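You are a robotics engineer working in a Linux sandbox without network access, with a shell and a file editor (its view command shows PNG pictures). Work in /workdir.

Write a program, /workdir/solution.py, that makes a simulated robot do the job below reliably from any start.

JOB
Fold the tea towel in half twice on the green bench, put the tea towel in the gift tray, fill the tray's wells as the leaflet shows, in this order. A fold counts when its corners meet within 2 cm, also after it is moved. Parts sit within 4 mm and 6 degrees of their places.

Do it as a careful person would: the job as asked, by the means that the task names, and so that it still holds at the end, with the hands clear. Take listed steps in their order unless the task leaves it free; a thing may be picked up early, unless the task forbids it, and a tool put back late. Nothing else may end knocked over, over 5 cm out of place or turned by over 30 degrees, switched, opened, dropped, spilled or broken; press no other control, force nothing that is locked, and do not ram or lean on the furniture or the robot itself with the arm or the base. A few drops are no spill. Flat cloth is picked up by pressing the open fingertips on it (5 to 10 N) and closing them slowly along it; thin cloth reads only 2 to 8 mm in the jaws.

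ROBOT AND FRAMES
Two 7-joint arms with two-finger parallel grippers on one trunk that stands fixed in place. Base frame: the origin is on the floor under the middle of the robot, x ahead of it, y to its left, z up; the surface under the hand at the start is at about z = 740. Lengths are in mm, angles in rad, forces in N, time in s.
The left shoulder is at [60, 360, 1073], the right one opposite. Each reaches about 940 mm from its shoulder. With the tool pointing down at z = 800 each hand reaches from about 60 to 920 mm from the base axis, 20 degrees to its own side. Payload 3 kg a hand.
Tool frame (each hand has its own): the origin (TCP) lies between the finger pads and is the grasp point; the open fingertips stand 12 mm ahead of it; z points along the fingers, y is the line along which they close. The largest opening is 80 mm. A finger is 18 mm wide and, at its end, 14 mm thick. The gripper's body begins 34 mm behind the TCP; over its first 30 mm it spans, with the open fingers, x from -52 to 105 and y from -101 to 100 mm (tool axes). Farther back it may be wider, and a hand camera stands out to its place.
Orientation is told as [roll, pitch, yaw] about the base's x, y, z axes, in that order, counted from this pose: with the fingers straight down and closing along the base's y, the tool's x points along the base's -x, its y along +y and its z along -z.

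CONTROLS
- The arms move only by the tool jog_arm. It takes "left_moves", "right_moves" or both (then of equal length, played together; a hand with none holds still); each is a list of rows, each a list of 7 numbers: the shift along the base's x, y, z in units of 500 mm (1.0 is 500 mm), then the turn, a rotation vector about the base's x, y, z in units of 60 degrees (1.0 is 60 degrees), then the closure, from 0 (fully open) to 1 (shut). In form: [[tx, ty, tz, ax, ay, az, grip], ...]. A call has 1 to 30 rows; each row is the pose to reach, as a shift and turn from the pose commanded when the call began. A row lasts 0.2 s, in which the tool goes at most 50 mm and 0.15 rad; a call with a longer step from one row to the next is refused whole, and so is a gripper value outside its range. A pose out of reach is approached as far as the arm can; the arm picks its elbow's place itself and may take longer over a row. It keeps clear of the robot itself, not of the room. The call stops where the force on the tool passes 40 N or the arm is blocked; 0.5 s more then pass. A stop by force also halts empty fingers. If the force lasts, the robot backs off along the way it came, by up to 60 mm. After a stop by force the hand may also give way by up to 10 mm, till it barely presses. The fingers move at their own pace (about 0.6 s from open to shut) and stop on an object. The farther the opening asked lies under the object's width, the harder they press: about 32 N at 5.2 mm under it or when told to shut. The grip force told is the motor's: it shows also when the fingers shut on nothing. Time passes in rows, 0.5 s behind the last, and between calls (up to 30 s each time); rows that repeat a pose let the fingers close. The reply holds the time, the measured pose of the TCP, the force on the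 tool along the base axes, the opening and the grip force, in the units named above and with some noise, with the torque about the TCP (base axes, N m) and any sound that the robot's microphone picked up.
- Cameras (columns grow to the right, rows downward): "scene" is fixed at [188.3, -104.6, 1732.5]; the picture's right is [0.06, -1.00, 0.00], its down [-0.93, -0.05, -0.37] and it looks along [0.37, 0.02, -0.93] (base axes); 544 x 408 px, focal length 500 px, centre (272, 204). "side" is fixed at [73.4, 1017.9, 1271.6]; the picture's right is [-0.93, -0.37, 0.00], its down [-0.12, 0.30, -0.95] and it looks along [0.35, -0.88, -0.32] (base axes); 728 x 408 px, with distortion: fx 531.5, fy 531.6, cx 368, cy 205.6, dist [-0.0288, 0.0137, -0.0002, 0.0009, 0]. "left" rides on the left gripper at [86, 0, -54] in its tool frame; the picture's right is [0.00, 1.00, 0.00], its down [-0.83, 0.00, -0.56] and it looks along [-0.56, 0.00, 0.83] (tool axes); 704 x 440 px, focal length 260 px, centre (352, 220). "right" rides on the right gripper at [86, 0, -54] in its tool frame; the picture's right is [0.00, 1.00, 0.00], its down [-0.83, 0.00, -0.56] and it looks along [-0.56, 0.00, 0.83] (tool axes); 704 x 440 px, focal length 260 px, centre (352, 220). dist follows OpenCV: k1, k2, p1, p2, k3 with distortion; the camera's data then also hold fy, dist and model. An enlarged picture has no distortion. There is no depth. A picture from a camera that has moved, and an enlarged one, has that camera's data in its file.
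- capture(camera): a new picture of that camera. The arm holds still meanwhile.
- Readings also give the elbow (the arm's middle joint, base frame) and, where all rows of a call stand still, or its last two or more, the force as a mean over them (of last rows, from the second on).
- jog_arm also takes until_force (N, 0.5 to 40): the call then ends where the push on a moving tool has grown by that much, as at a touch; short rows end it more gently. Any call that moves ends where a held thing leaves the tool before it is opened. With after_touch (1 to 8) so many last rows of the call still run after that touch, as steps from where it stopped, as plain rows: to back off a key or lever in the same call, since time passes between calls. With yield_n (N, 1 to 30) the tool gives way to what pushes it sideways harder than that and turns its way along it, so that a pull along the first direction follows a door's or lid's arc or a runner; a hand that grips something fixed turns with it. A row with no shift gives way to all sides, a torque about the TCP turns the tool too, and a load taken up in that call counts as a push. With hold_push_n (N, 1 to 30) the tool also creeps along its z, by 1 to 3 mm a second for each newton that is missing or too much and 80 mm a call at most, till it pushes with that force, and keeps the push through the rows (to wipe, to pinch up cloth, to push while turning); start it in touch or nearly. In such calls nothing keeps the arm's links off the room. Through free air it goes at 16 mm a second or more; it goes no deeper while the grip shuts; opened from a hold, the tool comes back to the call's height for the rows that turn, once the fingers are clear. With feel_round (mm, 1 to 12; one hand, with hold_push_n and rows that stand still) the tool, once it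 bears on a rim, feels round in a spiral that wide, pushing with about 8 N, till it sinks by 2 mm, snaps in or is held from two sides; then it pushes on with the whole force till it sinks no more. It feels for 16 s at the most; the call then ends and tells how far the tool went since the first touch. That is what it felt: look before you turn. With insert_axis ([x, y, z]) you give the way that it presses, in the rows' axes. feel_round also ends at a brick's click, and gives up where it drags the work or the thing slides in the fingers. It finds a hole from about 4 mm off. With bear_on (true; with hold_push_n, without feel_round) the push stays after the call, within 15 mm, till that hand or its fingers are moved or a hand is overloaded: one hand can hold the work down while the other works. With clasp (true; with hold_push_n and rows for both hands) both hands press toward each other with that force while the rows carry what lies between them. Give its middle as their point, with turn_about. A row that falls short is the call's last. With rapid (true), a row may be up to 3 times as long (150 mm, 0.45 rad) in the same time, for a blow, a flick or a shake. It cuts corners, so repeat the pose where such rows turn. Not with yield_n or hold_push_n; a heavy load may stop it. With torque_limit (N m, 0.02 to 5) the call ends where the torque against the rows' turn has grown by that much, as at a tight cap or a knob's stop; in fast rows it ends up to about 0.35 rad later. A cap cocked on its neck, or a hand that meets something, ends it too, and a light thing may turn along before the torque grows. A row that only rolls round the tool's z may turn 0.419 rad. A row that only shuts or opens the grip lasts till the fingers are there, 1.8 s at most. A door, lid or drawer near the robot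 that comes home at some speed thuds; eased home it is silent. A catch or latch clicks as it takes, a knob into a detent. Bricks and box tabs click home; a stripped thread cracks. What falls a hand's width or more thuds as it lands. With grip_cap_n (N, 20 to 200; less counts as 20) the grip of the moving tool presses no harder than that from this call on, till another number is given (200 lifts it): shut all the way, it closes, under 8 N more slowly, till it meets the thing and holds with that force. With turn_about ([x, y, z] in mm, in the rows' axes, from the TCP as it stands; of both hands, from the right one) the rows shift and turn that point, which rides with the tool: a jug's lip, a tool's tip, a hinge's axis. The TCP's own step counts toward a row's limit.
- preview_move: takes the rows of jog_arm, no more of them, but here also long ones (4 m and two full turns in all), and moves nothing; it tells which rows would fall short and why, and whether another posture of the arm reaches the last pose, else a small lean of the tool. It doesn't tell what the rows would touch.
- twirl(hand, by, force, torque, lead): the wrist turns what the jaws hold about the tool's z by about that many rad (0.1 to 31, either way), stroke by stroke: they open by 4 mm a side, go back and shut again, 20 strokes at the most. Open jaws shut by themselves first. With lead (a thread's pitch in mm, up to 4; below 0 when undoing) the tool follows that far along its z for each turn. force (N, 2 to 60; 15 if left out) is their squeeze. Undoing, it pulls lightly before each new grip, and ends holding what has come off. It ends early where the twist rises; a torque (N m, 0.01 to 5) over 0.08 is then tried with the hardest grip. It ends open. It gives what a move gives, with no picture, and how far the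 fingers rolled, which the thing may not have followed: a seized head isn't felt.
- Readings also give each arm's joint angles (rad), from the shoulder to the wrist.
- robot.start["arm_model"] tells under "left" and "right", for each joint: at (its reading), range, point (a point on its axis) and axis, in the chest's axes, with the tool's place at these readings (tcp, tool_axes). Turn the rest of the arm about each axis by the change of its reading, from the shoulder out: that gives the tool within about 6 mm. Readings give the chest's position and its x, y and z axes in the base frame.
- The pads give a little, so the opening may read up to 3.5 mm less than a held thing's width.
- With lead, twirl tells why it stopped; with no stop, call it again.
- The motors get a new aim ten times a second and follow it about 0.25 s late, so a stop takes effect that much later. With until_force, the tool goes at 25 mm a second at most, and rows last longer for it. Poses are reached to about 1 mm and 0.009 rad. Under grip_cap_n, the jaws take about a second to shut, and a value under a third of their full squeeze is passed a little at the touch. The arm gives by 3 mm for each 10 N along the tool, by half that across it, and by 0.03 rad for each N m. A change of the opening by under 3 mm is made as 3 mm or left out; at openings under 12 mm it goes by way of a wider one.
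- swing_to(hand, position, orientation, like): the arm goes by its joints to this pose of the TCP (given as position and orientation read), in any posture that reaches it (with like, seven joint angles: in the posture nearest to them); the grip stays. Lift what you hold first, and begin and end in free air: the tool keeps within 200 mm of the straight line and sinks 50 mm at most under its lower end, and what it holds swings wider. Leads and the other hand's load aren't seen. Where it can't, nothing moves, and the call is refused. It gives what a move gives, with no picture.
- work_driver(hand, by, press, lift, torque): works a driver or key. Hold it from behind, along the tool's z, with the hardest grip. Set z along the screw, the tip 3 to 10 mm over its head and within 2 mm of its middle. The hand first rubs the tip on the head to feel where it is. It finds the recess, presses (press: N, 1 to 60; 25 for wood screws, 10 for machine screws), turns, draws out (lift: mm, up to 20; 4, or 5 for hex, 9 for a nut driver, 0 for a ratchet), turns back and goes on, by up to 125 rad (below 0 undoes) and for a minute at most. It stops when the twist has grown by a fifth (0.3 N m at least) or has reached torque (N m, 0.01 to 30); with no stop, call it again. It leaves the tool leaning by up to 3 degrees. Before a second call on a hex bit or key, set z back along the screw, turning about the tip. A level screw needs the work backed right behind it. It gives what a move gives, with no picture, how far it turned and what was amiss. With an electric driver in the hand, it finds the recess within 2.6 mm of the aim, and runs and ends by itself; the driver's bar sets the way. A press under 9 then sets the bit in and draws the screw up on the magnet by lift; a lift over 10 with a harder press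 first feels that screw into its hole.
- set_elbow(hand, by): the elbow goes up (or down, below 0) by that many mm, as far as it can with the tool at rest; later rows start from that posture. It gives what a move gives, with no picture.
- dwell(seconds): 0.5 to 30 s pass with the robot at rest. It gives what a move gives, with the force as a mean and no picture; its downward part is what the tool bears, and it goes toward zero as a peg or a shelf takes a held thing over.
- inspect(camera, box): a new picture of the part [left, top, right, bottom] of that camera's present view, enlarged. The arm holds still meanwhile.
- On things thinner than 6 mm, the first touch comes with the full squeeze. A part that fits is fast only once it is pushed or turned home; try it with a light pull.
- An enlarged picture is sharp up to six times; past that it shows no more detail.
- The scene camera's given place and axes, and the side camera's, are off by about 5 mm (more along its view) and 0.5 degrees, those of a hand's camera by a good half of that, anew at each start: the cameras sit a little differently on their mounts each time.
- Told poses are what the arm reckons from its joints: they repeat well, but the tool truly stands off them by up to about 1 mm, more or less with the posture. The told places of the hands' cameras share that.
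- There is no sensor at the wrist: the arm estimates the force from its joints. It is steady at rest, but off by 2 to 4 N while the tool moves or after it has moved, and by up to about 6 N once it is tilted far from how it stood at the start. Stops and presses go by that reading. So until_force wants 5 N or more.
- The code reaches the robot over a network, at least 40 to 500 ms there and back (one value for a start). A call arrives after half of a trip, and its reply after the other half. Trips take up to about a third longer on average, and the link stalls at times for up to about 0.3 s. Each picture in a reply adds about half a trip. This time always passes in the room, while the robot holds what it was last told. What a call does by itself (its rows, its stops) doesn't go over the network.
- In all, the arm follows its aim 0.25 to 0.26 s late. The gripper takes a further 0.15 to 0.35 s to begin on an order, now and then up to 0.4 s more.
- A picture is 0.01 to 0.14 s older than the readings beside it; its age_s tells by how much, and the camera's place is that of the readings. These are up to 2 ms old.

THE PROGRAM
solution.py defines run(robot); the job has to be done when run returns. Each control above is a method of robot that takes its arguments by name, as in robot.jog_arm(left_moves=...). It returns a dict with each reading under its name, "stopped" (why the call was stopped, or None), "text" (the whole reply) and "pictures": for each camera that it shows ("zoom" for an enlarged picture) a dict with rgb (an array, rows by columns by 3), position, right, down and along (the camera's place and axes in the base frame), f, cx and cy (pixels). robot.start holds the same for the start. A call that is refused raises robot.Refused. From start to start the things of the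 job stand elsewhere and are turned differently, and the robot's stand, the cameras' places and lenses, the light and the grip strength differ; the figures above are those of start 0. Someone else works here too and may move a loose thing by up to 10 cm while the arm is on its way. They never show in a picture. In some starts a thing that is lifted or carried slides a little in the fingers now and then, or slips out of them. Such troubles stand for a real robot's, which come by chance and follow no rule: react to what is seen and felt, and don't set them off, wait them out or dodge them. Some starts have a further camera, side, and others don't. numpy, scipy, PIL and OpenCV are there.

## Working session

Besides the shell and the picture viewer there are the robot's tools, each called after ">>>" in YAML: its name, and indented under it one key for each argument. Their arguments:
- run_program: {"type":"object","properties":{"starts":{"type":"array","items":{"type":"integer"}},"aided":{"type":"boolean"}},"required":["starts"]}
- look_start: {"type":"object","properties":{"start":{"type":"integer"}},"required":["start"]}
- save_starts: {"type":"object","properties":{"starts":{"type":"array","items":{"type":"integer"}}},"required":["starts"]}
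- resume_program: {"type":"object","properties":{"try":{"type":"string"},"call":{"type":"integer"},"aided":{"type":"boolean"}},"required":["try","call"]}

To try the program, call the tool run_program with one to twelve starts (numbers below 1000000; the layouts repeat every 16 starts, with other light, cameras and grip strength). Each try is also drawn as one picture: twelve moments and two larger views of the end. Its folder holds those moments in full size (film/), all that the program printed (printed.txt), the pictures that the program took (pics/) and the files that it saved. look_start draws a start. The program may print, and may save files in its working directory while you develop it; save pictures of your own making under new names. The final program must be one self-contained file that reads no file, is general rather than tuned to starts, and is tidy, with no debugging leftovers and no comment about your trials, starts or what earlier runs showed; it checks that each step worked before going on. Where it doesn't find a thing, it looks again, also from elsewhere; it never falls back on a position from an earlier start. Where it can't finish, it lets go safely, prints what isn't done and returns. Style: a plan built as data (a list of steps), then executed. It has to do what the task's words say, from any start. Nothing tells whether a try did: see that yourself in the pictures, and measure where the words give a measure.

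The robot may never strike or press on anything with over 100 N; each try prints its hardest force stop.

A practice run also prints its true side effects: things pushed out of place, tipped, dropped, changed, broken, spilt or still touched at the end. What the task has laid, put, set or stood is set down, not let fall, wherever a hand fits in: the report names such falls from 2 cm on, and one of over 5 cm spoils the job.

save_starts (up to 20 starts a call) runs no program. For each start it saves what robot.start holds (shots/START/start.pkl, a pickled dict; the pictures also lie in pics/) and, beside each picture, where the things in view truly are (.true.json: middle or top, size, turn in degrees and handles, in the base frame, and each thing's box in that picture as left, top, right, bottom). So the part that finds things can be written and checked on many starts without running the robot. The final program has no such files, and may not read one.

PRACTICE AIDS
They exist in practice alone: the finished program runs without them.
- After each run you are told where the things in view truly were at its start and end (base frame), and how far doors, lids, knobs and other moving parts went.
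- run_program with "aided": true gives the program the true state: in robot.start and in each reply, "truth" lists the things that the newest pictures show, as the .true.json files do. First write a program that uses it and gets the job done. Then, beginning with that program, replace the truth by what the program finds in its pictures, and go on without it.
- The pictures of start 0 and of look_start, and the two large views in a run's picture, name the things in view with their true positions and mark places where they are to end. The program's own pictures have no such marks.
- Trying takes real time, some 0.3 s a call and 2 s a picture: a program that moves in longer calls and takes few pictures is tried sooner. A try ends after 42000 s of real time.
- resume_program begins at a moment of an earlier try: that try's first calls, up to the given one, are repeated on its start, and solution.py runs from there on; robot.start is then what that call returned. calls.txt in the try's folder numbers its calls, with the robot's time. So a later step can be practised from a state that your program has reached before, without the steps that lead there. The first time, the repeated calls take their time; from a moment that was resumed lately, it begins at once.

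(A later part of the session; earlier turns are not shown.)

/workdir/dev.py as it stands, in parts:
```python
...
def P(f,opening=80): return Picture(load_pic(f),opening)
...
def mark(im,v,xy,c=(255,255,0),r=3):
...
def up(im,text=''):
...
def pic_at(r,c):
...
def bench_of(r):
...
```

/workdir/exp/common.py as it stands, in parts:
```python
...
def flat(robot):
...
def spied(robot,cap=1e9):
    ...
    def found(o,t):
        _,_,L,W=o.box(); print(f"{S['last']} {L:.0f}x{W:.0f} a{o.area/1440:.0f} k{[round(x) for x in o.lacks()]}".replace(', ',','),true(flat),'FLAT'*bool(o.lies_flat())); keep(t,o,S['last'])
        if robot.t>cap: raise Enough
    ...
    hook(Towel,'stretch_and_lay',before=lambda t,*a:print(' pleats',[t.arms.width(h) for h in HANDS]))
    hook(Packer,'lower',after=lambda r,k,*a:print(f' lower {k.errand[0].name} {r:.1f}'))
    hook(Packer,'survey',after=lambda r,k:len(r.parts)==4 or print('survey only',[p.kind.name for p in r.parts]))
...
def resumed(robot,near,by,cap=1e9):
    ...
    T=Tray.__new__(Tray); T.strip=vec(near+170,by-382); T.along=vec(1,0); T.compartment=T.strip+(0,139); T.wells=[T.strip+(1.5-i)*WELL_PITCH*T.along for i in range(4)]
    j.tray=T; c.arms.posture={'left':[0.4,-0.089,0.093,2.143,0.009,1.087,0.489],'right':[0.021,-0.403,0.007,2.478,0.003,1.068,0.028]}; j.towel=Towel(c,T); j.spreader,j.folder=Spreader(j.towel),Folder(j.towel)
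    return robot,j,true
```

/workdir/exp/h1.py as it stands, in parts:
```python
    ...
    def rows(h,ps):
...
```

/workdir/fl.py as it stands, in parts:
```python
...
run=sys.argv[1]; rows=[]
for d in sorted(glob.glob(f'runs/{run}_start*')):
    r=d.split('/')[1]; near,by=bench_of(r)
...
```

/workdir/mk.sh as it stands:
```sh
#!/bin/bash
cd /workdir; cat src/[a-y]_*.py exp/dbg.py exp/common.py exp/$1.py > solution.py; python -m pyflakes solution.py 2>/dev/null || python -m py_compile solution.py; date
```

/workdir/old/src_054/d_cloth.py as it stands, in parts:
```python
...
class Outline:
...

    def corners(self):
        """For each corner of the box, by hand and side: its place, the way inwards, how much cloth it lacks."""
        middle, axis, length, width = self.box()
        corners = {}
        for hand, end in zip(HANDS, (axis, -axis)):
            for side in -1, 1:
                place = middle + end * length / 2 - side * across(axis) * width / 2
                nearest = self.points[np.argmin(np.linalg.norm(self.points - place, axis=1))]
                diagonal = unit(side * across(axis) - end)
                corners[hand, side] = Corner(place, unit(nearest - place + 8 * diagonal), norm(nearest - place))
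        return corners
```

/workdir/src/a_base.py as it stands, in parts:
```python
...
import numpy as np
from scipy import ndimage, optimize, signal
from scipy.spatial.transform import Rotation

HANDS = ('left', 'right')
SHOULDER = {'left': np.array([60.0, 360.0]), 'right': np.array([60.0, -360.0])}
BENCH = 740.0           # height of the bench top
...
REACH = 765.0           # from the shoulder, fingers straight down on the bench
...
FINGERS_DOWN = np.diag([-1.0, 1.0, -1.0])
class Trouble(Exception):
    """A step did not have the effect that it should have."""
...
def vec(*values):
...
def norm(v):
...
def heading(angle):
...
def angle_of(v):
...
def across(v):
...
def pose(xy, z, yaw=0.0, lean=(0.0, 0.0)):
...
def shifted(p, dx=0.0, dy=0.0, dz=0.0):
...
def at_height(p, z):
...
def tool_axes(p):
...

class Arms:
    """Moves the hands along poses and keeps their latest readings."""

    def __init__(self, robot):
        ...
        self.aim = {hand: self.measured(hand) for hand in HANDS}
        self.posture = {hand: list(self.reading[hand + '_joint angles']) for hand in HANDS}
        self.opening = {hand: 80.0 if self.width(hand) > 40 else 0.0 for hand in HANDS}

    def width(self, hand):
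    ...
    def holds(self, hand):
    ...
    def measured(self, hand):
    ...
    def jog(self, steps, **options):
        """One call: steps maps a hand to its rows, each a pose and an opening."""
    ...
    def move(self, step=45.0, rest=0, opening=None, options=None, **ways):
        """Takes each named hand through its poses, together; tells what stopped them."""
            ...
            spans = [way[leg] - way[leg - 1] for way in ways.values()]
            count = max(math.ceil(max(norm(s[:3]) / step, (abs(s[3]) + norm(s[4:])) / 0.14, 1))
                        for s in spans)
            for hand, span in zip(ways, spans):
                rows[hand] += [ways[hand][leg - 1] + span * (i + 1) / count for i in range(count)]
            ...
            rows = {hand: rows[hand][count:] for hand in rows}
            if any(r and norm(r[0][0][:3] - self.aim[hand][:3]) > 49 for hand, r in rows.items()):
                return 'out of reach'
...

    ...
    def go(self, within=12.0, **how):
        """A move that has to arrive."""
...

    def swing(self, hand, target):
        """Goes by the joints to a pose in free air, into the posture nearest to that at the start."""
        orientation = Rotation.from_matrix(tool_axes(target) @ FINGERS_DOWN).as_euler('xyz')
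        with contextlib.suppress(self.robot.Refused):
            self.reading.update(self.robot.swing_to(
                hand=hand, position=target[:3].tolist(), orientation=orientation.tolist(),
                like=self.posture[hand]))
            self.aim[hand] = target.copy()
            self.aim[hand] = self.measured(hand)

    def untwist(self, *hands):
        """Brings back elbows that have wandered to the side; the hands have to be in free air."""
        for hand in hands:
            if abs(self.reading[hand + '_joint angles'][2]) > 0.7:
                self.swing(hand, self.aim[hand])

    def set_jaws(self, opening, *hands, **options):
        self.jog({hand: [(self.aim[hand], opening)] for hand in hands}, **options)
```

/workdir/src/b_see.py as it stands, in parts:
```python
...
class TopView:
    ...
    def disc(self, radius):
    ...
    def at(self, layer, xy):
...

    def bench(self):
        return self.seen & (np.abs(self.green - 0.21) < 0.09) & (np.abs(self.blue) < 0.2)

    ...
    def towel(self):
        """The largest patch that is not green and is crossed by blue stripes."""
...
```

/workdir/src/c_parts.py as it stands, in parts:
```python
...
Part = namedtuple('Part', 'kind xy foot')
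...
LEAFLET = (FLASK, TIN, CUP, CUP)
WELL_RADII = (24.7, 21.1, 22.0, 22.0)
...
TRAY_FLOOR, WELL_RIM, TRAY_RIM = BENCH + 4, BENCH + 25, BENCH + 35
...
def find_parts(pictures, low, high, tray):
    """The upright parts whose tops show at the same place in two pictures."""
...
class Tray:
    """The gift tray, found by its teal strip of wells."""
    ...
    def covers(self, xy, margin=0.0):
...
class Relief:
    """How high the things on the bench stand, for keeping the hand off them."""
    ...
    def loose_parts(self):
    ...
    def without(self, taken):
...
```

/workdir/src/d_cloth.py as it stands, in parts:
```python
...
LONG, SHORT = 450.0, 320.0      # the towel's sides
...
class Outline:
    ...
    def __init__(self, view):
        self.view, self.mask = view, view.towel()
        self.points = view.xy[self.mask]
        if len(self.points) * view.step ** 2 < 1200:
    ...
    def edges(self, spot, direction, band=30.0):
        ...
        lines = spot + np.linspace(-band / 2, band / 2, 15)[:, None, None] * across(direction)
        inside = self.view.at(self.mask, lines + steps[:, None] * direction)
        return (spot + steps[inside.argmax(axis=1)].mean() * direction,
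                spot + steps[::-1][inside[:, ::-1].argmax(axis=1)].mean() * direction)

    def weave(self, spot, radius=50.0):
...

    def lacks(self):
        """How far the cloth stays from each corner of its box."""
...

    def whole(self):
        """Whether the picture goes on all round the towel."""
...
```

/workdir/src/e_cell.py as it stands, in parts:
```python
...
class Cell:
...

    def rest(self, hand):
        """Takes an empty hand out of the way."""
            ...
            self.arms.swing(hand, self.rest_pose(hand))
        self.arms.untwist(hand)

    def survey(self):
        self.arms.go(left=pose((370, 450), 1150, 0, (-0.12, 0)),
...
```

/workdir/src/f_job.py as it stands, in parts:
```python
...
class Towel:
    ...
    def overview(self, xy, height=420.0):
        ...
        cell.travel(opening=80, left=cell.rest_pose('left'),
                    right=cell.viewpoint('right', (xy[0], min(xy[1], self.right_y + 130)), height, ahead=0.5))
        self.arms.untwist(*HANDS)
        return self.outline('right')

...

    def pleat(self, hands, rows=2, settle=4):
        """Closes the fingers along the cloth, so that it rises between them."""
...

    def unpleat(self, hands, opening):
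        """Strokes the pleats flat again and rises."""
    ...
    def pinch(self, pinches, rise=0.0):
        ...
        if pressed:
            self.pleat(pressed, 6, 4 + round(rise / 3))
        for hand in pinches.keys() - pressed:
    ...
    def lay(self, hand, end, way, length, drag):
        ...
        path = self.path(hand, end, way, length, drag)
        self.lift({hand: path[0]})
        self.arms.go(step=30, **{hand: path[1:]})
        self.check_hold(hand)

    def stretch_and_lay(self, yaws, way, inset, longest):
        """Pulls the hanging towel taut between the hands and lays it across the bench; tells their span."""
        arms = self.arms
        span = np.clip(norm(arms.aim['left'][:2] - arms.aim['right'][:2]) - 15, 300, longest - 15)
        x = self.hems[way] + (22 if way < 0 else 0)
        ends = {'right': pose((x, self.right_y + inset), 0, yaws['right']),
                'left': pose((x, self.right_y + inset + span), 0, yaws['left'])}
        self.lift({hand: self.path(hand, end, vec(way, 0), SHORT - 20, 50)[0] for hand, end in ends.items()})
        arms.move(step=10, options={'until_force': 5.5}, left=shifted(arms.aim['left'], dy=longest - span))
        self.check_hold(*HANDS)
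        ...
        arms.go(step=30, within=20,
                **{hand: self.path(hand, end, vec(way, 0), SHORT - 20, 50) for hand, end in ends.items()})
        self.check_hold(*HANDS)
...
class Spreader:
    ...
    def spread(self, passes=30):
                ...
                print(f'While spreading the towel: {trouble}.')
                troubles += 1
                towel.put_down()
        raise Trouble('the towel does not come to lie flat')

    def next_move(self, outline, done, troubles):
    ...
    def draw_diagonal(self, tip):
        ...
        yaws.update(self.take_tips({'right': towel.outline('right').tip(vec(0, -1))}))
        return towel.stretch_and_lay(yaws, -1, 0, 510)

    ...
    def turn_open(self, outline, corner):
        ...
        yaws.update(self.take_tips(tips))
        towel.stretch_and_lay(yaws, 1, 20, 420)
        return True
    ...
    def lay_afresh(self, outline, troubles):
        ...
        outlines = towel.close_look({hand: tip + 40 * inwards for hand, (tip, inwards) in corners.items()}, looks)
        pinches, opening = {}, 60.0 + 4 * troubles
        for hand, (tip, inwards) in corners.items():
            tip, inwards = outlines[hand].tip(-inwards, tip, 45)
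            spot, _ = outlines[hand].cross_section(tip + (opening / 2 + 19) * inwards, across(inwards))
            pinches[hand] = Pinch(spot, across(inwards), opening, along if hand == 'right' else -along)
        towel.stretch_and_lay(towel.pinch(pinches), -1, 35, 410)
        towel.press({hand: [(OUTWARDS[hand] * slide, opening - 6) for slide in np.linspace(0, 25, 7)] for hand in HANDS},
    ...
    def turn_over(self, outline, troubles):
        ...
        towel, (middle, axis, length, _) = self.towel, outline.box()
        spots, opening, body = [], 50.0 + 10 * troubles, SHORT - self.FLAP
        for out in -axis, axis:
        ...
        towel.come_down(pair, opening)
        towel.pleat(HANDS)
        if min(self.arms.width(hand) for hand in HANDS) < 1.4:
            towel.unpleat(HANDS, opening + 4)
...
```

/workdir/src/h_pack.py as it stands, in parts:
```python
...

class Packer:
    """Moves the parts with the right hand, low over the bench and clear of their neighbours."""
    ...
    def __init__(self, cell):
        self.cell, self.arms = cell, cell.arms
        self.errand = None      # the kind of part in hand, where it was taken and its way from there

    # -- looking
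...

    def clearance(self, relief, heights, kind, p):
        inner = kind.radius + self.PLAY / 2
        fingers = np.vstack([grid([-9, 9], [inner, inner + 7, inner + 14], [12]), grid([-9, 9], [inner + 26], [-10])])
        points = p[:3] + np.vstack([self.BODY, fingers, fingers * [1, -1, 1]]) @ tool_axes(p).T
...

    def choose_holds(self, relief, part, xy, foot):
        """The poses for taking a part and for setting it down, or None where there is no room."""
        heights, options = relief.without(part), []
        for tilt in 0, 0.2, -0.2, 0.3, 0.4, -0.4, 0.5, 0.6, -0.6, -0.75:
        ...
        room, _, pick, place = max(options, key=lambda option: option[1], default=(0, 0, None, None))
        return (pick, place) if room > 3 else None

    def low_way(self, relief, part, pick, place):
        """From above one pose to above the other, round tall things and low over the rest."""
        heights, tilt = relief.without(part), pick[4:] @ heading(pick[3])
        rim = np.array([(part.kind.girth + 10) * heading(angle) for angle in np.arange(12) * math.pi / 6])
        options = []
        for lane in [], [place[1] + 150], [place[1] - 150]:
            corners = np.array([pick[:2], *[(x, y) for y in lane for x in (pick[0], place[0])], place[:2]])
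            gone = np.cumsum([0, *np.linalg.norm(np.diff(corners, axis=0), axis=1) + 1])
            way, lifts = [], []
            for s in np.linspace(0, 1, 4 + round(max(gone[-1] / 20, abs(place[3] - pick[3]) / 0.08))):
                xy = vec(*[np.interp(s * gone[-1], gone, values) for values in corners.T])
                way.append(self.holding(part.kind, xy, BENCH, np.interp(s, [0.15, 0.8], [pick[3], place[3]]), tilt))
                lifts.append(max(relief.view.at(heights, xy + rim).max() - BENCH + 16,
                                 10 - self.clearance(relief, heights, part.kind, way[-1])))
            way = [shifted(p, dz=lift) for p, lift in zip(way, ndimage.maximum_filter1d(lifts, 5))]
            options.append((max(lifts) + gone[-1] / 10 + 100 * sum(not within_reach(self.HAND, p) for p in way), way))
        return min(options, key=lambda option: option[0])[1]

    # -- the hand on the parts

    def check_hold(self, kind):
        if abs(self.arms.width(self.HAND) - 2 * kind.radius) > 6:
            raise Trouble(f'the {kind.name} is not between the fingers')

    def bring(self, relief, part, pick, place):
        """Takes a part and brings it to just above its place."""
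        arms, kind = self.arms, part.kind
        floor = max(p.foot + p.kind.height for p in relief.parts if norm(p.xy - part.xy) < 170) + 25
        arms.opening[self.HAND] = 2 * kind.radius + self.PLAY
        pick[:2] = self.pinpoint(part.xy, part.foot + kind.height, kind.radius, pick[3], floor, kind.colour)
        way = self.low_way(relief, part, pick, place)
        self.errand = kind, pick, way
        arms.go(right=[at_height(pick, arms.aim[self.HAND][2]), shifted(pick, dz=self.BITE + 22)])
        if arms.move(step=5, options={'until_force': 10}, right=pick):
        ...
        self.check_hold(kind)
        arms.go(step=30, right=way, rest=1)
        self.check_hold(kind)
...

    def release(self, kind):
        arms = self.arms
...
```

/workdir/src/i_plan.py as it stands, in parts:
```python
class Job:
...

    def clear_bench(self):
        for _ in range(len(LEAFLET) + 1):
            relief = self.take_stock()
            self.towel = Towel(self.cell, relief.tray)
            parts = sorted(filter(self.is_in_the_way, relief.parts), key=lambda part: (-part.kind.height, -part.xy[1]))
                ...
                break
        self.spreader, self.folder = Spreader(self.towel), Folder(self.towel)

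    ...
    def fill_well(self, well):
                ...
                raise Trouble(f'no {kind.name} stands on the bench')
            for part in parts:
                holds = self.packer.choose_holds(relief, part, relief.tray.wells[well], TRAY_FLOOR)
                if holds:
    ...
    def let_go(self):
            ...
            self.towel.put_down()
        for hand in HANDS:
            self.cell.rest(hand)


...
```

```bash
cd /workdir && f(){ grep -E "^($2) jog" runs/062_start$1/log.txt | sed -e 's/ F\[[^]]*\]//g; s/jog_arm//; s/ t=[0-9]*[^|]*//; s/ w[0-9.]*//g' | cut -c1-150; echo; }; f 36 "9[0-9]|10[0-9]|11[0-9]|13[6-9]|14[0-3]"; f 42 "17[7-9]|18[0-5]"; f 35 "12[3-9]|13[0-3]"; python - <<'EOF'
import pickle
s=pickle.load(open('/workdir/shots/0/start.pkl','rb'))
for h in 'left','right':
    m=s['arm_model'][h]; print(h,[(j['range'],j['axis']) for j in m['joints']] if 'joints' in m else m)
EOF
```

```text
90  take_tips>pinch>travel| l [387 105 764] J0.8,0.4,-0.1,0.2,0.7 | r [419 -330 1080] J0.4,-0.6,-0.3,-0.2,0.2
91  pinch>pleat>press| l [389 105 758] J0.8,0.4,-0.1,0.2,0.7 | r [419 -330 1080] J0.4,-0.6,-0.3,-0.2,0.2
92  draw_diagonal>lay>lift| l [463 127 1256] J1.0,-0.3,-0.4,-0.1,-0.9 | r [419 -330 1080] J0.4,-0.6,-0.3,-0.2,0.2
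93  open_out>draw_diagonal>lay| l [464 657 764] J1.8,-0.6,-2.5,-0.9,-1.6 | r [419 -330 1080] J0.4,-0.6,-0.3,-0.2,0.2
94  open_out>draw_diagonal>travel| l [464 657 764] J1.8,-0.6,-2.5,-0.9,-1.6 | r [461 233 986] J0.9,0.6,0.1,-0.1,0.2
96  take_tips>close_look>travel| l [464 657 764] J1.8,-0.6,-2.5,-0.9,-1.6 | r [440 292 886] J1.0,0.9,0.1,-0.1,0.2
98  take_tips>pinch>travel| l [464 657 764] J1.8,-0.6,-2.5,-0.9,-1.6 | r [442 290 758] J1.0,1.1,0.1,-0.1,0.2
99  pinch>pleat>press| l [464 657 764] J1.8,-0.6,-2.5,-0.9,-1.6 | r [442 291 754] J1.0,1.1,0.1,-0.1,0.2
100  draw_diagonal>stretch_and_lay>lift| l [676 516 1067] J2.0,-0.5,-2.1,-0.4,-1.5 | r [676 164 1067] J0.6,0.7,0.2,-0.2,-0.8
101  open_out>draw_diagonal>stretch_and_lay| l [676 569 1067] J2.0,-0.5,-2.1,-0.5,-1.6 | r [676 166 1067] J0.6,0.7,0.2,-0.2,-0.8
102  open_out>draw_diagonal>stretch_and_lay| l [328 552 766] J1.6,-0.4,-2.5,-1.3,-1.2 | r [327 166 763] J0.9,0.7,0.2,-0.3,-0.3
103  spread>open_out>let_go| l [328 552 766] J1.6,-0.4,-2.5,-1.3,-1.2 | r [326 166 762] J0.9,0.7,0.2,-0.3,-0.3
104  open_out>let_go>set_jaws| l [326 552 768] J1.6,-0.4,-2.5,-1.3,-1.2 | r [326 166 762] J0.9,0.7,0.2,-0.3,-0.3
105  open_out>let_go>rise| l [327 553 812] J1.3,-0.1,-2.1,-0.7,-1.7 | r [326 167 762] J0.9,0.7,0.2,-0.3,-0.3
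106  open_out>overview>travel| l [362 391 1106] J-0.0,-0.8,-0.1,-0.1,-0.0 | r [326 166 762] J0.9,0.7,0.2,-0.3,-0.3
108  spread>open_out>let_go| l [362 391 1106] J-0.0,-0.8,-0.1,-0.1,-0.0 | r [326 166 762] J0.9,0.7,0.2,-0.3,-0.3
109  open_out>let_go>set_jaws| l [362 391 1106] J-0.0,-0.8,-0.1,-0.1,-0.0 | r [326 166 762] J0.9,0.7,0.2,-0.3,-0.3
110  open_out>let_go>rise| l [362 391 1106] J-0.0,-0.8,-0.1,-0.1,-0.0 | r [326 166 812] J0.8,0.6,0.3,-0.2,-0.3
111  open_out>rest>travel| l [362 391 1106] J-0.0,-0.8,-0.1,-0.1,-0.0 | r [418 -330 1079] J0.2,-0.6,-0.1,-0.0,0.1
112  take_tips>close_look>travel| l [338 614 886] J-0.5,-0.1,-0.2,-0.0,0.7 | r [419 -330 1079] J0.2,-0.6,-0.1,-0.0,0.1
114  take_tips>pinch>travel| l [343 562 886] J-0.2,-0.2,-0.5,-0.2,-1.5 | r [418 -329 1079] J0.2,-0.6,-0.1,-0.0,0.1
115  take_tips>pinch>travel| l [344 549 764] J-0.3,0.3,-0.1,0.6,-2.8 | r [419 -330 1079] J0.2,-0.6,-0.1,-0.0,0.1
116  pinch>pleat>press| l [345 549 756] J-0.4,0.3,-0.1,0.6,-2.8 | r [418 -330 1079] J0.2,-0.6,-0.1,-0.0,0.1
117  draw_diagonal>lay>lift| l [464 125 1258] J0.3,-0.3,0.2,0.1,-1.1 | r [419 -330 1079] J0.2,-0.6,-0.1,-0.0,0.1
118  open_out>draw_diagonal>lay| l [464 655 762] J-0.4,0.5,-0.2,0.3,-2.4 | r [419 -330 1079] J0.2,-0.6,-0.1,-0.0,0.1
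119  open_out>draw_diagonal>travel| l [464 656 763] J-0.4,0.5,-0.2,0.3,-2.4 | r [460 233 985] J0.7,0.6,0.4,-0.2,0.3
136  open_out>rest>travel| l [361 391 1106] J-0.5,-0.9,0.3,0.3,-0.4 | r [419 -330 1079] J-0.0,-0.6,0.1,0.1,0.0
137  take_tips>close_look>travel| l [359 628 886] J-1.0,-0.1,0.3,0.0,0.2 | r [419 -330 1079] J-0.0,-0.6,0.1,0.1,0.0
139  take_tips>pinch>travel| l [334 569 764] J-0.8,0.3,0.1,-0.5,0.6 | r [419 -330 1079] J-0.0,-0.6,0.1,0.1,0.0
140  pinch>pleat>press| l [335 569 755] J-0.8,0.3,0.0,-0.5,0.6 | r [419 -330 1079] J-0.0,-0.6,0.1,0.1,0.0
141  draw_diagonal>lay>lift| l [464 126 1256] J-1.0,-0.8,1.0,0.7,1.5 | r [419 -330 1079] J-0.0,-0.6,0.1,0.1,0.0
142  open_out>draw_diagonal>lay| l [464 655 762] J-2.7,-0.9,2.2,1.2,0.1 | r [419 -330 1079] J-0.0,-0.6,0.1,0.1,0.0
143  open_out>draw_diagonal>travel| l [464 656 762] J-2.7,-0.9,2.2,1.2,0.1 | r [458 190 1005] J0.3,0.6,0.8,-0.5,0.5 REACH right hand out of reach, app

178  take_tips>close_look>travel| l [431 537 886] J-1.5,-0.1,1.1,0.2,0.3 | r [420 -330 1080] J-0.3,-0.6,0.3,0.2,-0.1
180  take_tips>pinch>travel| l [407 504 886] J-1.0,-0.2,0.7,0.2,-2.1 | r [420 -330 1080] J-0.3,-0.6,0.3,0.2,-0.1
181  take_tips>pinch>travel| l [400 495 764] J-0.7,0.3,0.2,-0.7,-2.1 | r [420 -330 1080] J-0.3,-0.6,0.3,0.2,-0.1
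182  pinch>pleat>press| l [400 495 757] J-0.7,0.4,0.2,-0.7,-2.1 | r [420 -330 1080] J-0.3,-0.6,0.3,0.2,-0.1
183  draw_diagonal>lay>lift| l [485 116 1258] J-1.0,-0.7,1.1,0.6,-1.5 | r [420 -330 1080] J-0.3,-0.6,0.3,0.2,-0.1
184  open_out>draw_diagonal>lay| l [485 647 764] J-2.7,-0.9,2.2,1.2,-2.9 | r [420 -330 1080] J-0.3,-0.6,0.3,0.2,-0.1
185  open_out>draw_diagonal>travel| l [485 648 764] J-2.7,-0.9,2.2,1.2,-2.9 | r [479 192 1004] J0.3,0.7,0.8,-0.5,0.4 REACH right hand out of reach, ap

123  lay_afresh>close_look>travel| l [611 349 886] J0.4,0.3,-0.4,0.2,-0.1 | r [631 -12 884] J0.1,0.6,0.5,-0.4,0.7
126  lay_afresh>pinch>travel| l [590 331 758] J0.2,0.6,-0.1,0.2,-1.0 | r [612 -5 757] J0.1,0.9,0.5,-0.7,-0.2
127  pinch>pleat>press| l [590 329 755] J0.2,0.6,-0.1,0.2,-1.0 | r [612 -3 755] J0.1,0.9,0.5,-0.7,-0.2
128  lay_afresh>stretch_and_lay>lift| l [835 318 1068] J0.2,0.7,-0.2,0.1,-0.9 | r [834 -2 1066] J0.1,0.9,0.6,-0.6,-0.4
129  spread>lay_afresh>stretch_and_lay| l [835 368 1067] J0.1,0.7,-0.2,0.1,-1.0 | r [834 0 1066] J0.1,0.9,0.6,-0.6,-0.4
130  spread>lay_afresh>stretch_and_lay| l [485 354 763] J0.1,0.4,-0.1,0.2,-1.0 | r [483 -1 761] J0.1,0.7,0.5,-0.7,0.0
131  spread>lay_afresh>press| l [485 379 759] J0.1,0.4,-0.1,0.2,-1.1 | r [484 -25 754] J0.1,0.7,0.5,-0.7,0.0
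132  spread>lay_afresh>rise| l [485 379 809] J0.1,0.2,-0.1,0.1,-1.0 | r [484 -26 802] J0.0,0.6,0.6,-0.6,-0.0
133  find>overview>travel| l [380 660 1081] J-0.3,-0.4,-0.4,-0.2,-0.6 | r [500 93 1105] J0.1,0.3,0.8,-0.2,0.9

left {'at': [0.4002, -0.08936, 0.0932, 2.14396, 0.0082, 1.08682, 0.48922], 'range': [[-2.86234, 2.86234], [-1.72788, 1.72788], [-2.86234, 2.86234], [0.10472, 3.03687], [-2.86234, 2.86234], [-0.57596, 3.12414], [-3.64774, 2.07694]], 'point': [[60.0, 360.0, 0.0], [60.0, 360.0, 0.0], [34.0, 371.0, 314.7], [106.4, 332.0, 322.1], [440.0, 153.8, 216.3], [440.0, 153.8, 216.3], [517.8, 112.6, 109.3]], 'axis': [[0.0, 0.0, -1.0], [0.3895, 0.921, 0.0], [0.0822, -0.0348, -0.996], [0.4732, 0.8809, 0.0083], [-0.7815, 0.4154, 0.4655], [0.4699, 0.8827, 0.0011], [-0.0004, -0.0011, 1.0]], 'slides': [False, False, False, False, False, False, False], 'tcp': [517.8, 112.7, 9.3], 'tool_axes': [[-1.0, -0.0002, -0.0004], [-0.0002, 1.0, 0.0011], [0.0004, 0.0011, -1.0]]}
right {'at': [0.02164, -0.40317, 0.00611, 2.47802, 0.00279, 1.06884, 0.02705], 'range': [[-2.86234, 2.86234], [-1.72788, 1.72788], [-2.86234, 2.86234], [0.10472, 3.03687], [-2.86234, 2.86234], [-0.57596, 3.12414], [-3.64774, 2.07694]], 'point': [[60.0, -360.0, 0.0], [60.0, -360.0, 0.0], [-63.9, -362.7, 290.7], [11.9, -360.5, 323.0], [387.9, -350.5, 209.8], [387.9, -350.5, 209.8], [475.6, -348.3, 102.6]], 'axis': [[0.0, 0.0, 1.0], [-0.0216, 0.9998, 0.0], [-0.3922, -0.0085, 0.9198], [-0.0273, 0.9996, -0.0024], [0.8754, 0.0227, -0.483], [-0.0259, 0.9997, 0.0001], [-0.0021, 0.0001, -1.0]], 'slides': [False, False, False, False, False, False, False], 'tcp': [475.4, -348.3, 2.6], 'tool_axes': [[-1.0, 0.0012, 0.0021], [0.0012, 1.0, 0.0], [-0.0021, 0.0001, -1.0]]}
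```

```bash
cd /workdir && python - <<'EOF'
p='src/a_base.py'; s=open(p).read()
s=s.replace('''        self.posture = {hand: list(self.reading[hand + '_joint angles']) for hand in HANDS}
''','')
a=s.index("    def swing(self"); b=s.index("    def set_jaws(self")
s=s[:a]+'''    def swing(self, hand, target):
        """Goes by the joints to a pose in free air, into the posture with the elbow straight up."""
        orientation = Rotation.from_matrix(tool_axes(target) @ FINGERS_DOWN).as_euler('xyz')
        mirror, bearing = -1 if hand == 'left' else 1, angle_of(target[:2] - SHOULDER[hand])
        with contextlib.suppress(self.robot.Refused):
            self.reading.update(self.robot.swing_to(
                hand=hand, position=target[:3].tolist(), orientation=orientation.tolist(),
                like=[mirror * bearing, -0.2, 0, 2.2, 0, 1.1, float(mirror * (bearing - target[3]))]))
            self.aim[hand] = target.copy()
            self.aim[hand] = self.measured(hand)

    def twist(self, hand):
        """How far the elbow has wandered round to the side."""
        return abs(self.reading[hand + '_joint angles'][2])

    def raise_elbows(self, *hands):
        for hand in hands:
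            if self.twist(hand) > 0.45:
                with contextlib.suppress(self.robot.Refused):
                    self.reading.update(self.robot.set_elbow(hand=hand, by=200))

'''+s[b:]
open(p,'w').write(s)
p='src/f_job.py'; s=open(p).read()
s=s.replace("        self.arms.untwist(*HANDS)\n",""); open(p,'w').write(s)
p='src/e_cell.py'; s=open(p).read()
s=s.replace("        self.arms.untwist(hand)\n",""); open(p,'w').write(s)
p='exp/common.py'; s=open(p).read()
a=s.index("c.arms.posture="); b=s.index("j.towel=Towel")
s=s[:a]+s[b:]; open(p,'w').write(s)
EOF
cat > exp/v2.py <<'EOF'
def run(robot):
    robot,j,true=resumed(robot,330,50); t,s=j.towel,j.spreader; A=t.arms; c=t.cell
    def show(tag,h): print(tag,h,np.round(A.reading[h+'_joint angles'],1),A.reading[h+'_elbow'],A.measured(h)[:4])
    def twist(h,like):
        p=A.aim[h]; A.reading.update(robot.swing_to(hand=h,position=p[:3].tolist(),orientation=Rotation.from_matrix(tool_axes(p)@FINGERS_DOWN).as_euler('xyz').tolist(),like=like)); show('twist',h)
    try:
        twist('right',[-1.3,-1.3,1.2,1.6,1.3,1.9,0.1]); A.raise_elbows('right'); show('raised','right'); print(A.reading['text'][:200])
        A.swing('right',A.aim['right']); c.rest('right'); show('rest','right')
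        twist('right',[-1.3,-1.3,1.2,1.6,1.3,1.9,0.1]); A.swing('right',A.aim['right'])
        c.travel(left=pose((464,656),900,0.3)); twist('left',[-2.7,-0.9,2.2,2.2,1.2,1.2,0.1]); A.raise_elbows('left'); show('raised','left')
        c.rest('left'); show('rest','left'); A.raise_elbows('left'); show('raised','left'); A.swing('left',A.aim['left'])
    except Exception: print('CRASH',traceback.format_exc()[-600:])
EOF
./mk.sh v2
```

```text
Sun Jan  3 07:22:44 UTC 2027
```

>>> resume_program:
  try: "062_start33"
  call: 154
  aided: true

```text
start 33: the program ran to its end; ended at 403 s after 12 calls; force stops 0; side effects: none; picture: runs/065_start33/film.png
truly, at the start (base frame, mm): tea towel middle [582.0, 227.0, 761.0], its own corners [[524.0, 174.0, 741.0], [620.0, 85.0, 760.0], [581.0, 300.0, 741.0], [516.0, 327.0, 741.0]], 23% lying open; green bench top [695.0, 50.0, 740.0], turned 90.0 degrees; gift tray top [500.0, -193.0, 744.0], turned 90.0 degrees; copper cup middle [716.0, -289.0, 770.0], turned -160.0 degrees; copper cup middle [691.0, -25.0, 770.0], turned 61.0 degrees; tea tin middle [722.0, -112.0, 775.0], turned 131.0 degrees; pocket flask middle [613.0, 61.0, 820.0], turned 61.0 degrees; gift tray middle [500.0, -230.0, 757.0], turned -90.0 degrees
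truly, at the end (base frame, mm): tea towel middle [514.0, 321.0, 743.0], its own corners [[658.0, 556.0, 747.0], [345.0, 533.0, 745.0], [364.0, 91.0, 747.0], [665.0, 104.0, 741.0]], 92% lying open; green bench top [695.0, 50.0, 740.0], turned 90.0 degrees; gift tray top [500.0, -193.0, 744.0], turned 90.0 degrees; copper cup middle [716.0, -289.0, 770.0], turned -160.0 degrees; copper cup middle [403.0, -484.0, 770.0], turned 65.0 degrees; tea tin middle [503.0, -513.0, 775.0], turned 135.0 degrees; pocket flask middle [663.0, -514.0, 820.0], turned 61.0 degrees; gift tray middle [500.0, -230.0, 757.0], turned -90.0 degrees
```

```bash
cd /workdir && grep '^##' runs/065*/log.txt | tr -s ' ' | cut -c1-300
```

```text
## #1 368s twist right [-1.3 -1.3 1.3 1.3 1.4 1.9 0.5] [53.0, -51.1, 1180.1] [ 413. 228.1 1106.2 -0. ]
## #2 371s raised right [-1.9 -0.4 2.8 1.4 0.1 1.3 1. ] [143.9, -169.1, 1325.0] [ 412.4 227.8 1107. -0. ]
## #2 371s time: 371.2left_position: [379.6, 659.8, 1080.5]left_orientation: [-0.003, 0.004, -0.004]left_ft_force: [-0.6, 0.2, 0.1]left_torque: [-0.12, -0.09, 0.1]left_width: 80.2left_finger_force: 0.1lef
## #3 377s swing right [ 1.1 0.4 -0. 1.4 0. 1.3 1. ]
## #4 381s rest right [ 0.6 -0.7 -0.5 2.6 -0.3 1.2 0.4] [-30.9, -474.1, 1365.0] [ 419.9 -330.4 1080.6 0. ]
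## #5 385s twist right [-1.3 -1.3 1. 2.5 0.9 1.7 -0.8] [36.1, -59.1, 1197.9] [ 419.8 -330.2 1079.7 -0. ]
## #6 387s swing right [-0.2 -0.6 0.2 2.6 0.1 1.1 -0. ]
## #8 394s twist left [-2.5 -0.5 1.8 2.3 0.8 0.8 -0.9] [251.0, 306.0, 1331.8] [463.7 656.1 900.2 0.3]
## #9 395s raised left [-2.8 -0.3 2.2 2.4 0.4 0.6 -0.6] [200.1, 380.0, 1367.2] [463.5 656.6 899.9 0.3]
## #10 398s rest left [-2.6 0.8 2.1 2.4 -0.7 1.3 -0.2] [-77.0, 519.1, 1323.0] [ 380.3 660. 1079.7 0. ]
## #11 399s raised left [-2.9 0.6 2.2 2.4 -0.5 1.2 -0.3] [-48.9, 461.9, 1364.0] [ 380.4 659.6 1079.9 0. ]
## #12 403s swing left [-0.7 -0.3 -0. 2.4 -0. 1.1 -0.7]
```

```bash
cd /workdir && python - <<'EOF'
def edit(p,*pairs):
    s=open(p).read()
    for a,b in pairs:
        if isinstance(a,tuple):
            i=s.index(a[0]); j=s.index(a[1],i) if a[1] else len(s); s=s[:i]+b+s[j:]
        else:
            assert s.count(a)==1,(p,a,s.count(a)); s=s.replace(a,b)
    open(p,'w').write(s)
open('ed.py','w').write('''def edit(p,*pairs):
    s=open(p).read()
    for a,b in pairs:
        if isinstance(a,tuple):
            i=s.index(a[0]); j=s.index(a[1],i) if a[1] else len(s); s=s[:i]+b+s[j:]
        else:
            assert s.count(a)==1,(p,a,s.count(a)); s=s.replace(a,b)
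    open(p,'w').write(s)
''')
edit('src/a_base.py',
(("    def twist(self","    def set_jaws"),'''    def untwist(self, *hands):
        """Brings back elbows that have wandered round to the side; the hands have to be in free air."""
        for hand in hands:
            if abs(self.reading[hand + '_joint angles'][2]) > 0.6:
                self.swing(hand, self.aim[hand])

'''),
('''            count = max(math.ceil(max(norm(s[:3]) / step, (abs(s[3]) + norm(s[4:])) / 0.14, 1))
                        for s in spans)
''','''            count = max(rows_for(span, step) for span in spans)
'''),
("            if any(r and norm(r[0][0][:3] - self.aim[hand][:3]) > 49 for hand, r in rows.items()):",
 "            if any(left and rows_for(left[0][0] - self.aim[hand], 49) > 1 for hand, left in rows.items()):"),
('''class Arms:
''','''def rows_for(change, step):
    """How many rows a change of pose takes."""
    return math.ceil(max(norm(change[:3]) / step, (abs(change[3]) + norm(change[4:])) / 0.14, 1) - 1e-6)


class Arms:
'''),
("from scipy import ndimage, optimize, signal\n","from scipy import ndimage, optimize, signal, sparse\nfrom scipy.sparse.csgraph import dijkstra\n"))
edit('src/e_cell.py',
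(("    def rest(self, hand)","    def survey"),'''    def rest(self, *hands):
        """Takes empty hands out of the way."""
        for hand in hands:
            try:
                self.travel(opening=80, **{hand: self.rest_pose(hand)})
            except Trouble:
                self.arms.swing(hand, self.rest_pose(hand))
            self.arms.untwist(hand)

'''))
edit('src/b_see.py',
('''    def bench(self):''','''    def highest(self, layer, radius):
        return cv2.dilate(layer, self.disc(radius))

    def easiest_track(self, toil, start, end):
        """The places along the way from start to end over which the least toil adds up."""
        index = np.arange(toil.size).reshape(toil.shape)
        places = self.xy.reshape(-1, 2)
        here = np.repeat(index[:-1, 1:-1].ravel(), 4)
        there = here + np.resize([1, toil.shape[1] - 1, toil.shape[1], toil.shape[1] + 1], len(here))
        costs = np.linalg.norm(places[here] - places[there], axis=1) * (toil.flat[here] + toil.flat[there])
        _, onwards = dijkstra(sparse.csr_matrix((costs, (here, there)), shape=(toil.size, toil.size)),
                              directed=False, indices=self.at(index, end), return_predecessors=True)
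        track = [self.at(index, start)]
        while onwards[track[-1]] >= 0:
            track.append(onwards[track[-1]])
        return np.array([start, *ndimage.gaussian_filter1d(places[track], 2, axis=0)[1:-1], end])

    def bench(self):'''))
edit('src/d_cloth.py',
("        self.view, self.mask = view, view.towel()\n","        self.view, self.mask = view, np.pad(view.towel()[1:-1, 1:-1], 1)\n"),
('''        inside = self.view.at(self.mask, lines + steps[:, None] * direction)
''','''        inside = self.view.at(self.mask, lines + steps[:, None] * direction)
        if not inside.any(axis=1).all():
            raise Trouble('the towel does not lie as expected')
'''),
(("    def lacks(self)","    def whole(self)"),'''    def corners(self):
        """Near right, near left, far left and far right."""
        axis = self.box()[1]
        reaches = [self.points @ (a * axis + b * across(axis)) for a, b in ((-1, 1), (1, 1), (1, -1), (-1, -1))]
        return np.array([self.points[reach > reach.max() - 3].mean(axis=0) for reach in reaches])

    def lies_flat(self):
        """Whether it lies across the bench with its full sides and diagonals and with square corners."""
        corners = self.corners()
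        sides = np.linalg.norm(corners - np.roll(corners, -1, axis=0), axis=1)
        diagonals = np.linalg.norm(corners[:2] - corners[2:], axis=1)
        return (self.area > 0.99 * LONG * SHORT and abs(self.box()[1][0]) < 0.3
                and np.abs(sides - (LONG, SHORT, LONG, SHORT) - 2).max() < 11.5
                and diagonals.mean() > math.hypot(LONG, SHORT) - 6.5
                and max(self.fill(corner, 30) for corner in corners) < 2.22)

'''))
edit('src/f_job.py',
('''height, ahead=0.5))
        return self.outline('right')''','''height, ahead=0.5))
        self.arms.untwist(*HANDS)
        return self.outline('right')'''),
(("    def pleat(self","    def unpleat"),'''    def pleat(self, hands, sink, rows=5, settle=4):
        """Sinks onto the cloth and closes the fingers along it, so that it rises between them."""
        self.arms.move(step=4, **{hand: shifted(self.arms.aim[hand], dz=-sink) for hand in hands})
        if self.press({hand: [(vec(0, 0), self.arms.opening[hand] * part) for part in np.linspace(1, 0, rows + 1)[1:]]
                       for hand in hands}, 10.0, settle):
            self.arms.set_jaws(0, *hands)

'''),
("self.pleat(pressed, 6, 4 + round(rise / 3))","self.pleat(pressed, 4, settle=4 + round(rise / 3))"),
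('''        self.lift({hand: path[0]})
''','''        self.lift({hand: path[0]})
        self.arms.untwist(hand)
'''),
(("    def stretch_and_lay","        arms.move(step=10"),'''    def stretch_and_lay(self, yaws, way, inset, longest):
        """Pulls the hanging towel taut between the hands and lays it across the bench; tells their span."""
        arms = self.arms
        span = np.clip(norm(arms.aim['left'][:2] - arms.aim['right'][:2]) - 15, 300, longest - 15)
        end, drag = vec(self.hems[way], self.right_y) + inset, min(50, 72 - inset[0])
        ends = {'right': pose(end, 0, yaws['right']), 'left': pose(end + (0, span), 0, yaws['left'])}
        self.lift({hand: self.path(hand, end, vec(way, 0), SHORT - 20, drag)[0] for hand, end in ends.items()})
'''),
("SHORT - 20, 50) for hand, end","SHORT - 20, drag) for hand, end"),
("stretch_and_lay(yaws, -1, 0, 510)","stretch_and_lay(yaws, -1, (22, 0), 510)"),
("stretch_and_lay(yaws, 1, 20, 420)","stretch_and_lay(yaws, 1, (0, 20), 420)"),
("towel.pinch(pinches), -1, 35, 410)","towel.pinch(pinches), -1, (40, 30), 420)"),
("60.0 + 4 * troubles","48.0 + 8 * troubles"),
("(opening / 2 + 19)","(opening / 2 + 18)"),
("50.0 + 10 * troubles","46.0 + 10 * troubles"),
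("        towel.pleat(HANDS)\n","        towel.pleat(HANDS, 7)\n"),
('''                troubles += 1
                towel.put_down()
''','''                troubles += 1
                towel.put_down()
                self.cell.rest(*HANDS)
'''))
edit('src/g_fold.py',
("        towel.pleat(HANDS)\n        drawn","        towel.pleat(HANDS, 7, 2)\n        drawn"),
("        towel.pleat(HANDS)\n        towel.drape","        towel.pleat(HANDS, 4.5, 2)\n        towel.drape"),
("        towel.pleat(HANDS)\n        end","        towel.pleat(HANDS, 2, 2)\n        end"))
edit('src/h_pack.py',
('''class Packer:''','''class Errand(namedtuple('Errand', 'part pick way place')):
    """A part with the poses for taking, carrying and setting it down."""

    def is_low(self):
        """Whether the part, should it slip, meets the bench before it leaves the fingers."""
        return self.way[:, 2].max() < self.pick[2] + 18


class Packer:'''),
("        self.errand = None      # the kind of part in hand, where it was taken and its way from there\n","        self.errand = None\n"),
('''    def clearance(self, relief, heights, kind, p):
        inner = kind.radius + self.PLAY / 2
''','''    def clearance(self, relief, heights, kind, p, play=PLAY):
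        inner = kind.radius + play / 2
'''),
(("    def choose_holds","        heights, options"),'''    def plan(self, relief, part, xy, foot):
        """The errand that brings a part to a place on this level, or None where there is no room."""
'''),
("        return (pick, place) if room > 3 else None\n",'''        return Errand(part, pick, self.low_way(relief, part, pick, place), place) if room > 3 else None

    def plan_aside(self, relief, part):
        """An errand to the free strip to the right of the tray, a low one if there is any."""
        cell, errands = self.cell, []
        room = ndimage.distance_transform_edt(relief.without(part) < BENCH + 5) * relief.view.step
        spots = grid(cell.near + np.arange(60, 480, 30), cell.right_edge + vec(75, 150), [0])[:, :2]
        spots = [xy for xy in spots if 330 < norm(xy - SHOULDER[self.HAND]) < 750 and relief.view.at(room, xy) > 50]
        for xy in spots[:5]:
            errands += filter(None, [self.plan(relief, part, xy, BENCH)])
            if errands and errands[-1].is_low():
                break
        return min(errands, key=lambda errand: errand.way[:, 2].max(), default=None)
'''),
(("    def low_way","    # -- the hand on the parts"),'''    def low_way(self, relief, part, pick, place):
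        """From above one pose to above the other: round things where there is room, else just over them."""
        view, heights, kind = relief.view, relief.without(part), part.kind
        out = np.linalg.norm(view.xy - SHOULDER[self.HAND] - 170 * pick[4:], axis=-1)
        toil = 1.0 + 50 * ((out < 270) | (out > REACH + 25))
        for radius, free, weight in ((kind.girth + 14, 0, 0.4), (kind.girth + 26, 0, 0.03),
                                     (kind.girth + 36, 40, 0.05), (65, kind.height + 24, 0.2),
                                     (110, kind.height + 24, 0.03)):
            toil += weight * np.maximum(0, view.highest(heights, radius) - BENCH - free)
        track = view.easiest_track(toil, pick[:2], place[:2])
        under = view.highest(heights, kind.girth + 8) - BENCH
        way = []
        for s in np.linspace(0, 1, max(len(track), round(abs(place[3] - pick[3]) / 0.02))):
            xy = vec(*[np.interp(s, np.linspace(0, 1, len(track)), values) for values in track.T])
            p = self.holding(kind, xy, BENCH, np.interp(s, [0.15, 0.7], [pick[3], place[3]]), pick[4:] @ heading(pick[3]))
            way.append(shifted(p, dz=max(view.at(under, xy) + (13 if view.at(under, xy) else 7),
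                                         8 - self.clearance(relief, heights, kind, p, 0))))
        way = np.array(way)
        way[:, 2] = ndimage.maximum_filter1d(way[:, 2], 3)
        rises = np.diff(way[:, 2], prepend=pick[2], append=place[2])
        kept = (np.arange(len(way)) % 5 == 0) | (np.abs(rises[:-1]) > 3) | (np.abs(rises[1:]) > 3)
        return np.repeat(way, kept * (1 + (rises[:-1] > 15)), axis=0)

'''),
(("    def bring(self","        floor = max"),'''    def bring(self, relief, errand):
        """Takes a part and brings it to just above its place."""
        arms, kind, (part, pick, _, place) = self.arms, errand.part.kind, errand
'''),
('''        way = self.low_way(relief, part, pick, place)
        self.errand = kind, pick, way
''','''        self.errand = errand._replace(way=self.low_way(relief, part, pick, place))
'''),
("arms.go(step=30, right=way, rest=1)","arms.go(right=self.errand.way, rest=1)"),
(("    def release(self",None),'''    def release(self):
        arms = self.arms
        arms.set_jaws(2 * self.errand.part.kind.radius + self.PLAY, self.HAND)
        arms.move(step=30, right=shifted(arms.aim[self.HAND], dz=70))
        self.errand = None

    def put_back(self):
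        """Stands a part that is still in the hand where it was taken, and lets go."""
        arms = self.arms
        if self.errand:
            part, pick, way, _ = self.errand
            if arms.holds(self.HAND) and arms.width(self.HAND) > 2 * part.kind.radius - 6:
                here = arms.aim[self.HAND]
                back = way[int(np.argmin([norm(p[:2] - here[:2]) for p in way]))::-1] + vec(0, 0, 12, 0, 0, 0)
                arms.move(right=[at_height(here, max(here[2], back[0][2])), *back])
                self.lower(pick)
            self.release()

    def set_aside(self, relief, parts, urgent):
        """Stands one of these parts aside: one with a low way, and of such an urgent one."""
        errands = []
        for part in sorted(parts, key=lambda part: (not urgent(part), part.xy[1])):
            errands += filter(None, [self.plan_aside(relief, part)])
            if errands and errands[-1].is_low():
                break
        if not errands:
            raise Trouble('the hand has no room to stand a part aside')
        errand = errands[-1] if errands[-1].is_low() else errands[0]
        self.bring(relief, errand)
        self.lower(errand.place)
        self.release()

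    def seat(self, relief, errand, well):
        """Brings a part to its well and feels it in."""
        arms, place = self.arms, errand.place
        place[:2] = self.pinpoint(relief.tray.wells[well], WELL_RIM, WELL_RADII[well], place[3], 940)
        self.bring(relief, errand)
        if self.lower(place) > 3:
            arms.jog({self.HAND: [(arms.aim[self.HAND], 0)] * 3}, hold_push_n=12, feel_round=4, insert_axis=[0, 0, -1])
        if arms.measured(self.HAND)[2] > place[2] + 14:
            raise Trouble(f'the {errand.part.kind.name} does not go into its well')
        self.release()
'''))
edit('src/i_plan.py',
(("    def clear_bench","        self.spreader, self"),'''    def is_aside(self, part):
        return part.xy[1] < self.relief.tray.corners()[:, 1].min() - 70

    def clear_bench(self):
        for _ in range(2 * len(LEAFLET)):
            relief = self.take_stock()
            self.towel = Towel(self.cell, relief.tray)
            if not any(map(self.is_in_the_way, relief.parts)):
                break
            self.packer.set_aside(relief, itertools.filterfalse(self.is_aside, relief.parts), self.is_in_the_way)
'''),
(("            for part in parts:\n                holds","            relief = self.take_stock()\n        if not relief.is_filled"),'''            errands = [self.packer.plan(relief, part, relief.tray.wells[well], TRAY_FLOOR) for part in parts]
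            if any(errands):
                self.packer.seat(relief, min(filter(None, errands), key=lambda errand: sum(errand.way[:, 2] - errand.pick[2])), well)
            else:
                crowd = [part for part in relief.loose_parts() if norm(part.xy - parts[0].xy) < 160]
                self.packer.set_aside(relief, crowd, lambda part: part.kind is not kind)
'''),
('''        for hand in HANDS:
            self.cell.rest(hand)
''','''        self.cell.rest(*HANDS)
'''))
edit('exp/common.py',
(" k{[round(x) for x in o.lacks()]}"," k{max(o.fill(c,30) for c in o.corners()):.1f}"),
("k.errand[0].name","k.errand.part.kind.name"),
("{r:.1f}'))","{r:.1f} up{k.errand.way[:,2].max()-k.errand.pick[2]:.0f}'))"))
EOF
cat > tw.py <<'EOF'
# offline: plan parking and wells on the survey pictures of a run
from dev import *
import time,types
run=sys.argv[1]; ims=[]
for d in sorted(glob.glob(f'runs/{run}_start*')):
    r=d.split('/')[1]; near,by=bench_of(r)
    cell=types.SimpleNamespace(near=near,left_edge=by+640,right_edge=by-640,arms=None)
    caps=[l.split()[0] for l in open(d+'/log.txt') if 'capture' in l and 'look_round>take_stock' in l]
    ps=[P(pic_at(r,c)) for c in caps]; low,high=vec(near+4,by-632),vec(near+700,by+632)
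    tray=Tray(ps,low,high); R=Relief(ps,low,high,tray,find_parts(ps,low,high,tray))
    j=Job.__new__(Job); j.cell=cell; K=j.packer=Packer(cell); j.relief=R; j.take_stock=lambda:R; out=[]
    im=np.dstack([np.clip((R.without(None)-740)*2,0,255).astype(np.uint8)]*3).copy(); t0=time.time()
    def bring(R_,e):
        R.parts[[p is e.part for p in R.parts].index(True)]=Part(e.part.kind,e.place[:2].copy(),TRAY_FLOOR if tray.covers(e.place[:2]) else BENCH)
        up_=e.way[:,2]-e.pick[2]; far=max(norm(p[:2]-SHOULDER['right']-170*p[4:]) for p in e.way)
        out.append(f"{e.part.kind.name[-3:]}:{up_.max():.0f}/{(up_>18).sum()}"+(f"t{e.pick[4:]@heading(e.pick[3]):.1f}" if norm(e.pick[4:])>.01 else '')+(f"y{e.pick[3]:.1f},{e.place[3]:.1f}" if max(abs(e.pick[3]),abs(e.place[3]))>.5 else '')+(f" FAR{far:.0f}" if far>790 else ''))
        for p,u in zip(e.way,up_): mark(im,R.view,p[:2],(255,0,0) if u>18 else (0,255,0),1)
        mark(im,R.view,e.place[:2],(255,255,0),6)
    K.bring=bring; K.lower=K.release=lambda *a:0; K.seat=lambda R_,e,w:bring(R_,e)
    try:
        j.clear_bench(); out.append('|')
        for w in range(4): j.fill_well(w)
    except Trouble as e: out.append(str(e))
    print(r[9:],near,len(R.parts),f'{time.time()-t0:.0f}s',*out); ims.append(up(cv2.resize(im[:150,:200],None,fx=2,fy=2),r[9:]))
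ims+=[ims[0]*0]*(-len(ims)%4); cv2.imwrite('v/a.png',np.vstack([np.hstack(ims[i:i+4]) for i in range(0,len(ims),4)])[...,::-1])
EOF
python tw.py 062
```

```text
32 330.0 4 6s ask:7/0 tin:7/0y-0.6,-0.6 cup:7/0 | ask:48/6 tin:84/10t0.5 cup:48/7 cup:48/6
33 330.0 4 3s tin:7/0 cup:7/0 ask:7/0 | ask:48/7 tin:68/10t0.5 cup:48/7 cup:48/7
34 430.0 4 7s ask:7/0t0.6 cup:11/0t0.2y-0.4,0.5 cup:15/0t-0.4y3.7,1.7 | ask:53/17 tin:102/56t0.5y1.9,-0.1 cup:48/7 cup:48/7
35 430.0 4 3s ask:7/0t0.3 tin:7/0y0.7,0.7 cup:7/0 | ask:48/6 tin:84/9t0.4 cup:48/9 cup:122/35t0.6
36 230.0 4 8s ask:7/0 tin:7/0y0.7,0.7 cup:7/0 | ask:48/6 cup:7/0 cup:7/0 cup:7/0 the tea tin does not stand in its well
37 380.0 4 7s ask:7/0 cup:7/0y-0.6,-0.7 tin:7/0t0.5y0.4,-1.5 cup:7/0 | ask:48/7 tin:97/44t0.4y-1.3,-0.0 cup:48/7 cup:48/7
39 280.0 4 3s ask:7/0 cup:7/0 cup:7/0 | ask:48/6 tin:102/57t0.5y1.0,0.1 cup:48/7 cup:48/14t-0.2
41 430.0 4 2s ask:7/0 cup:7/0y0.7,0.7 cup:7/0 | ask:48/7 tin:102/50t0.5 cup:48/7 cup:48/7
42 280.0 4 4s cup:7/0 ask:7/0 tin:7/0y0.8,0.7 | ask:48/7 tin:60/18t0.5 cup:48/7 cup:48/7
44 280.0 4 2s cup:7/0y2.2,0.0 ask:7/0 cup:7/0y-0.7,-0.7 | ask:48/6 tin:102/66t0.5 cup:48/7 cup:48/17t-0.2
46 380.0 4 2s ask:7/0 tin:7/0y0.8,0.7 cup:13/0t0.5y-0.1,-1.8 cup:7/0 | ask:48/7 tin:68/9t0.5 cup:48/7 cup:48/7
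47 330.0 4 5s ask:7/0 tin:7/0y-0.6,-0.6 cup:7/0 cup:7/0 | ask:48/6 tin:76/10t0.5 cup:48/9 cup:48/8
```

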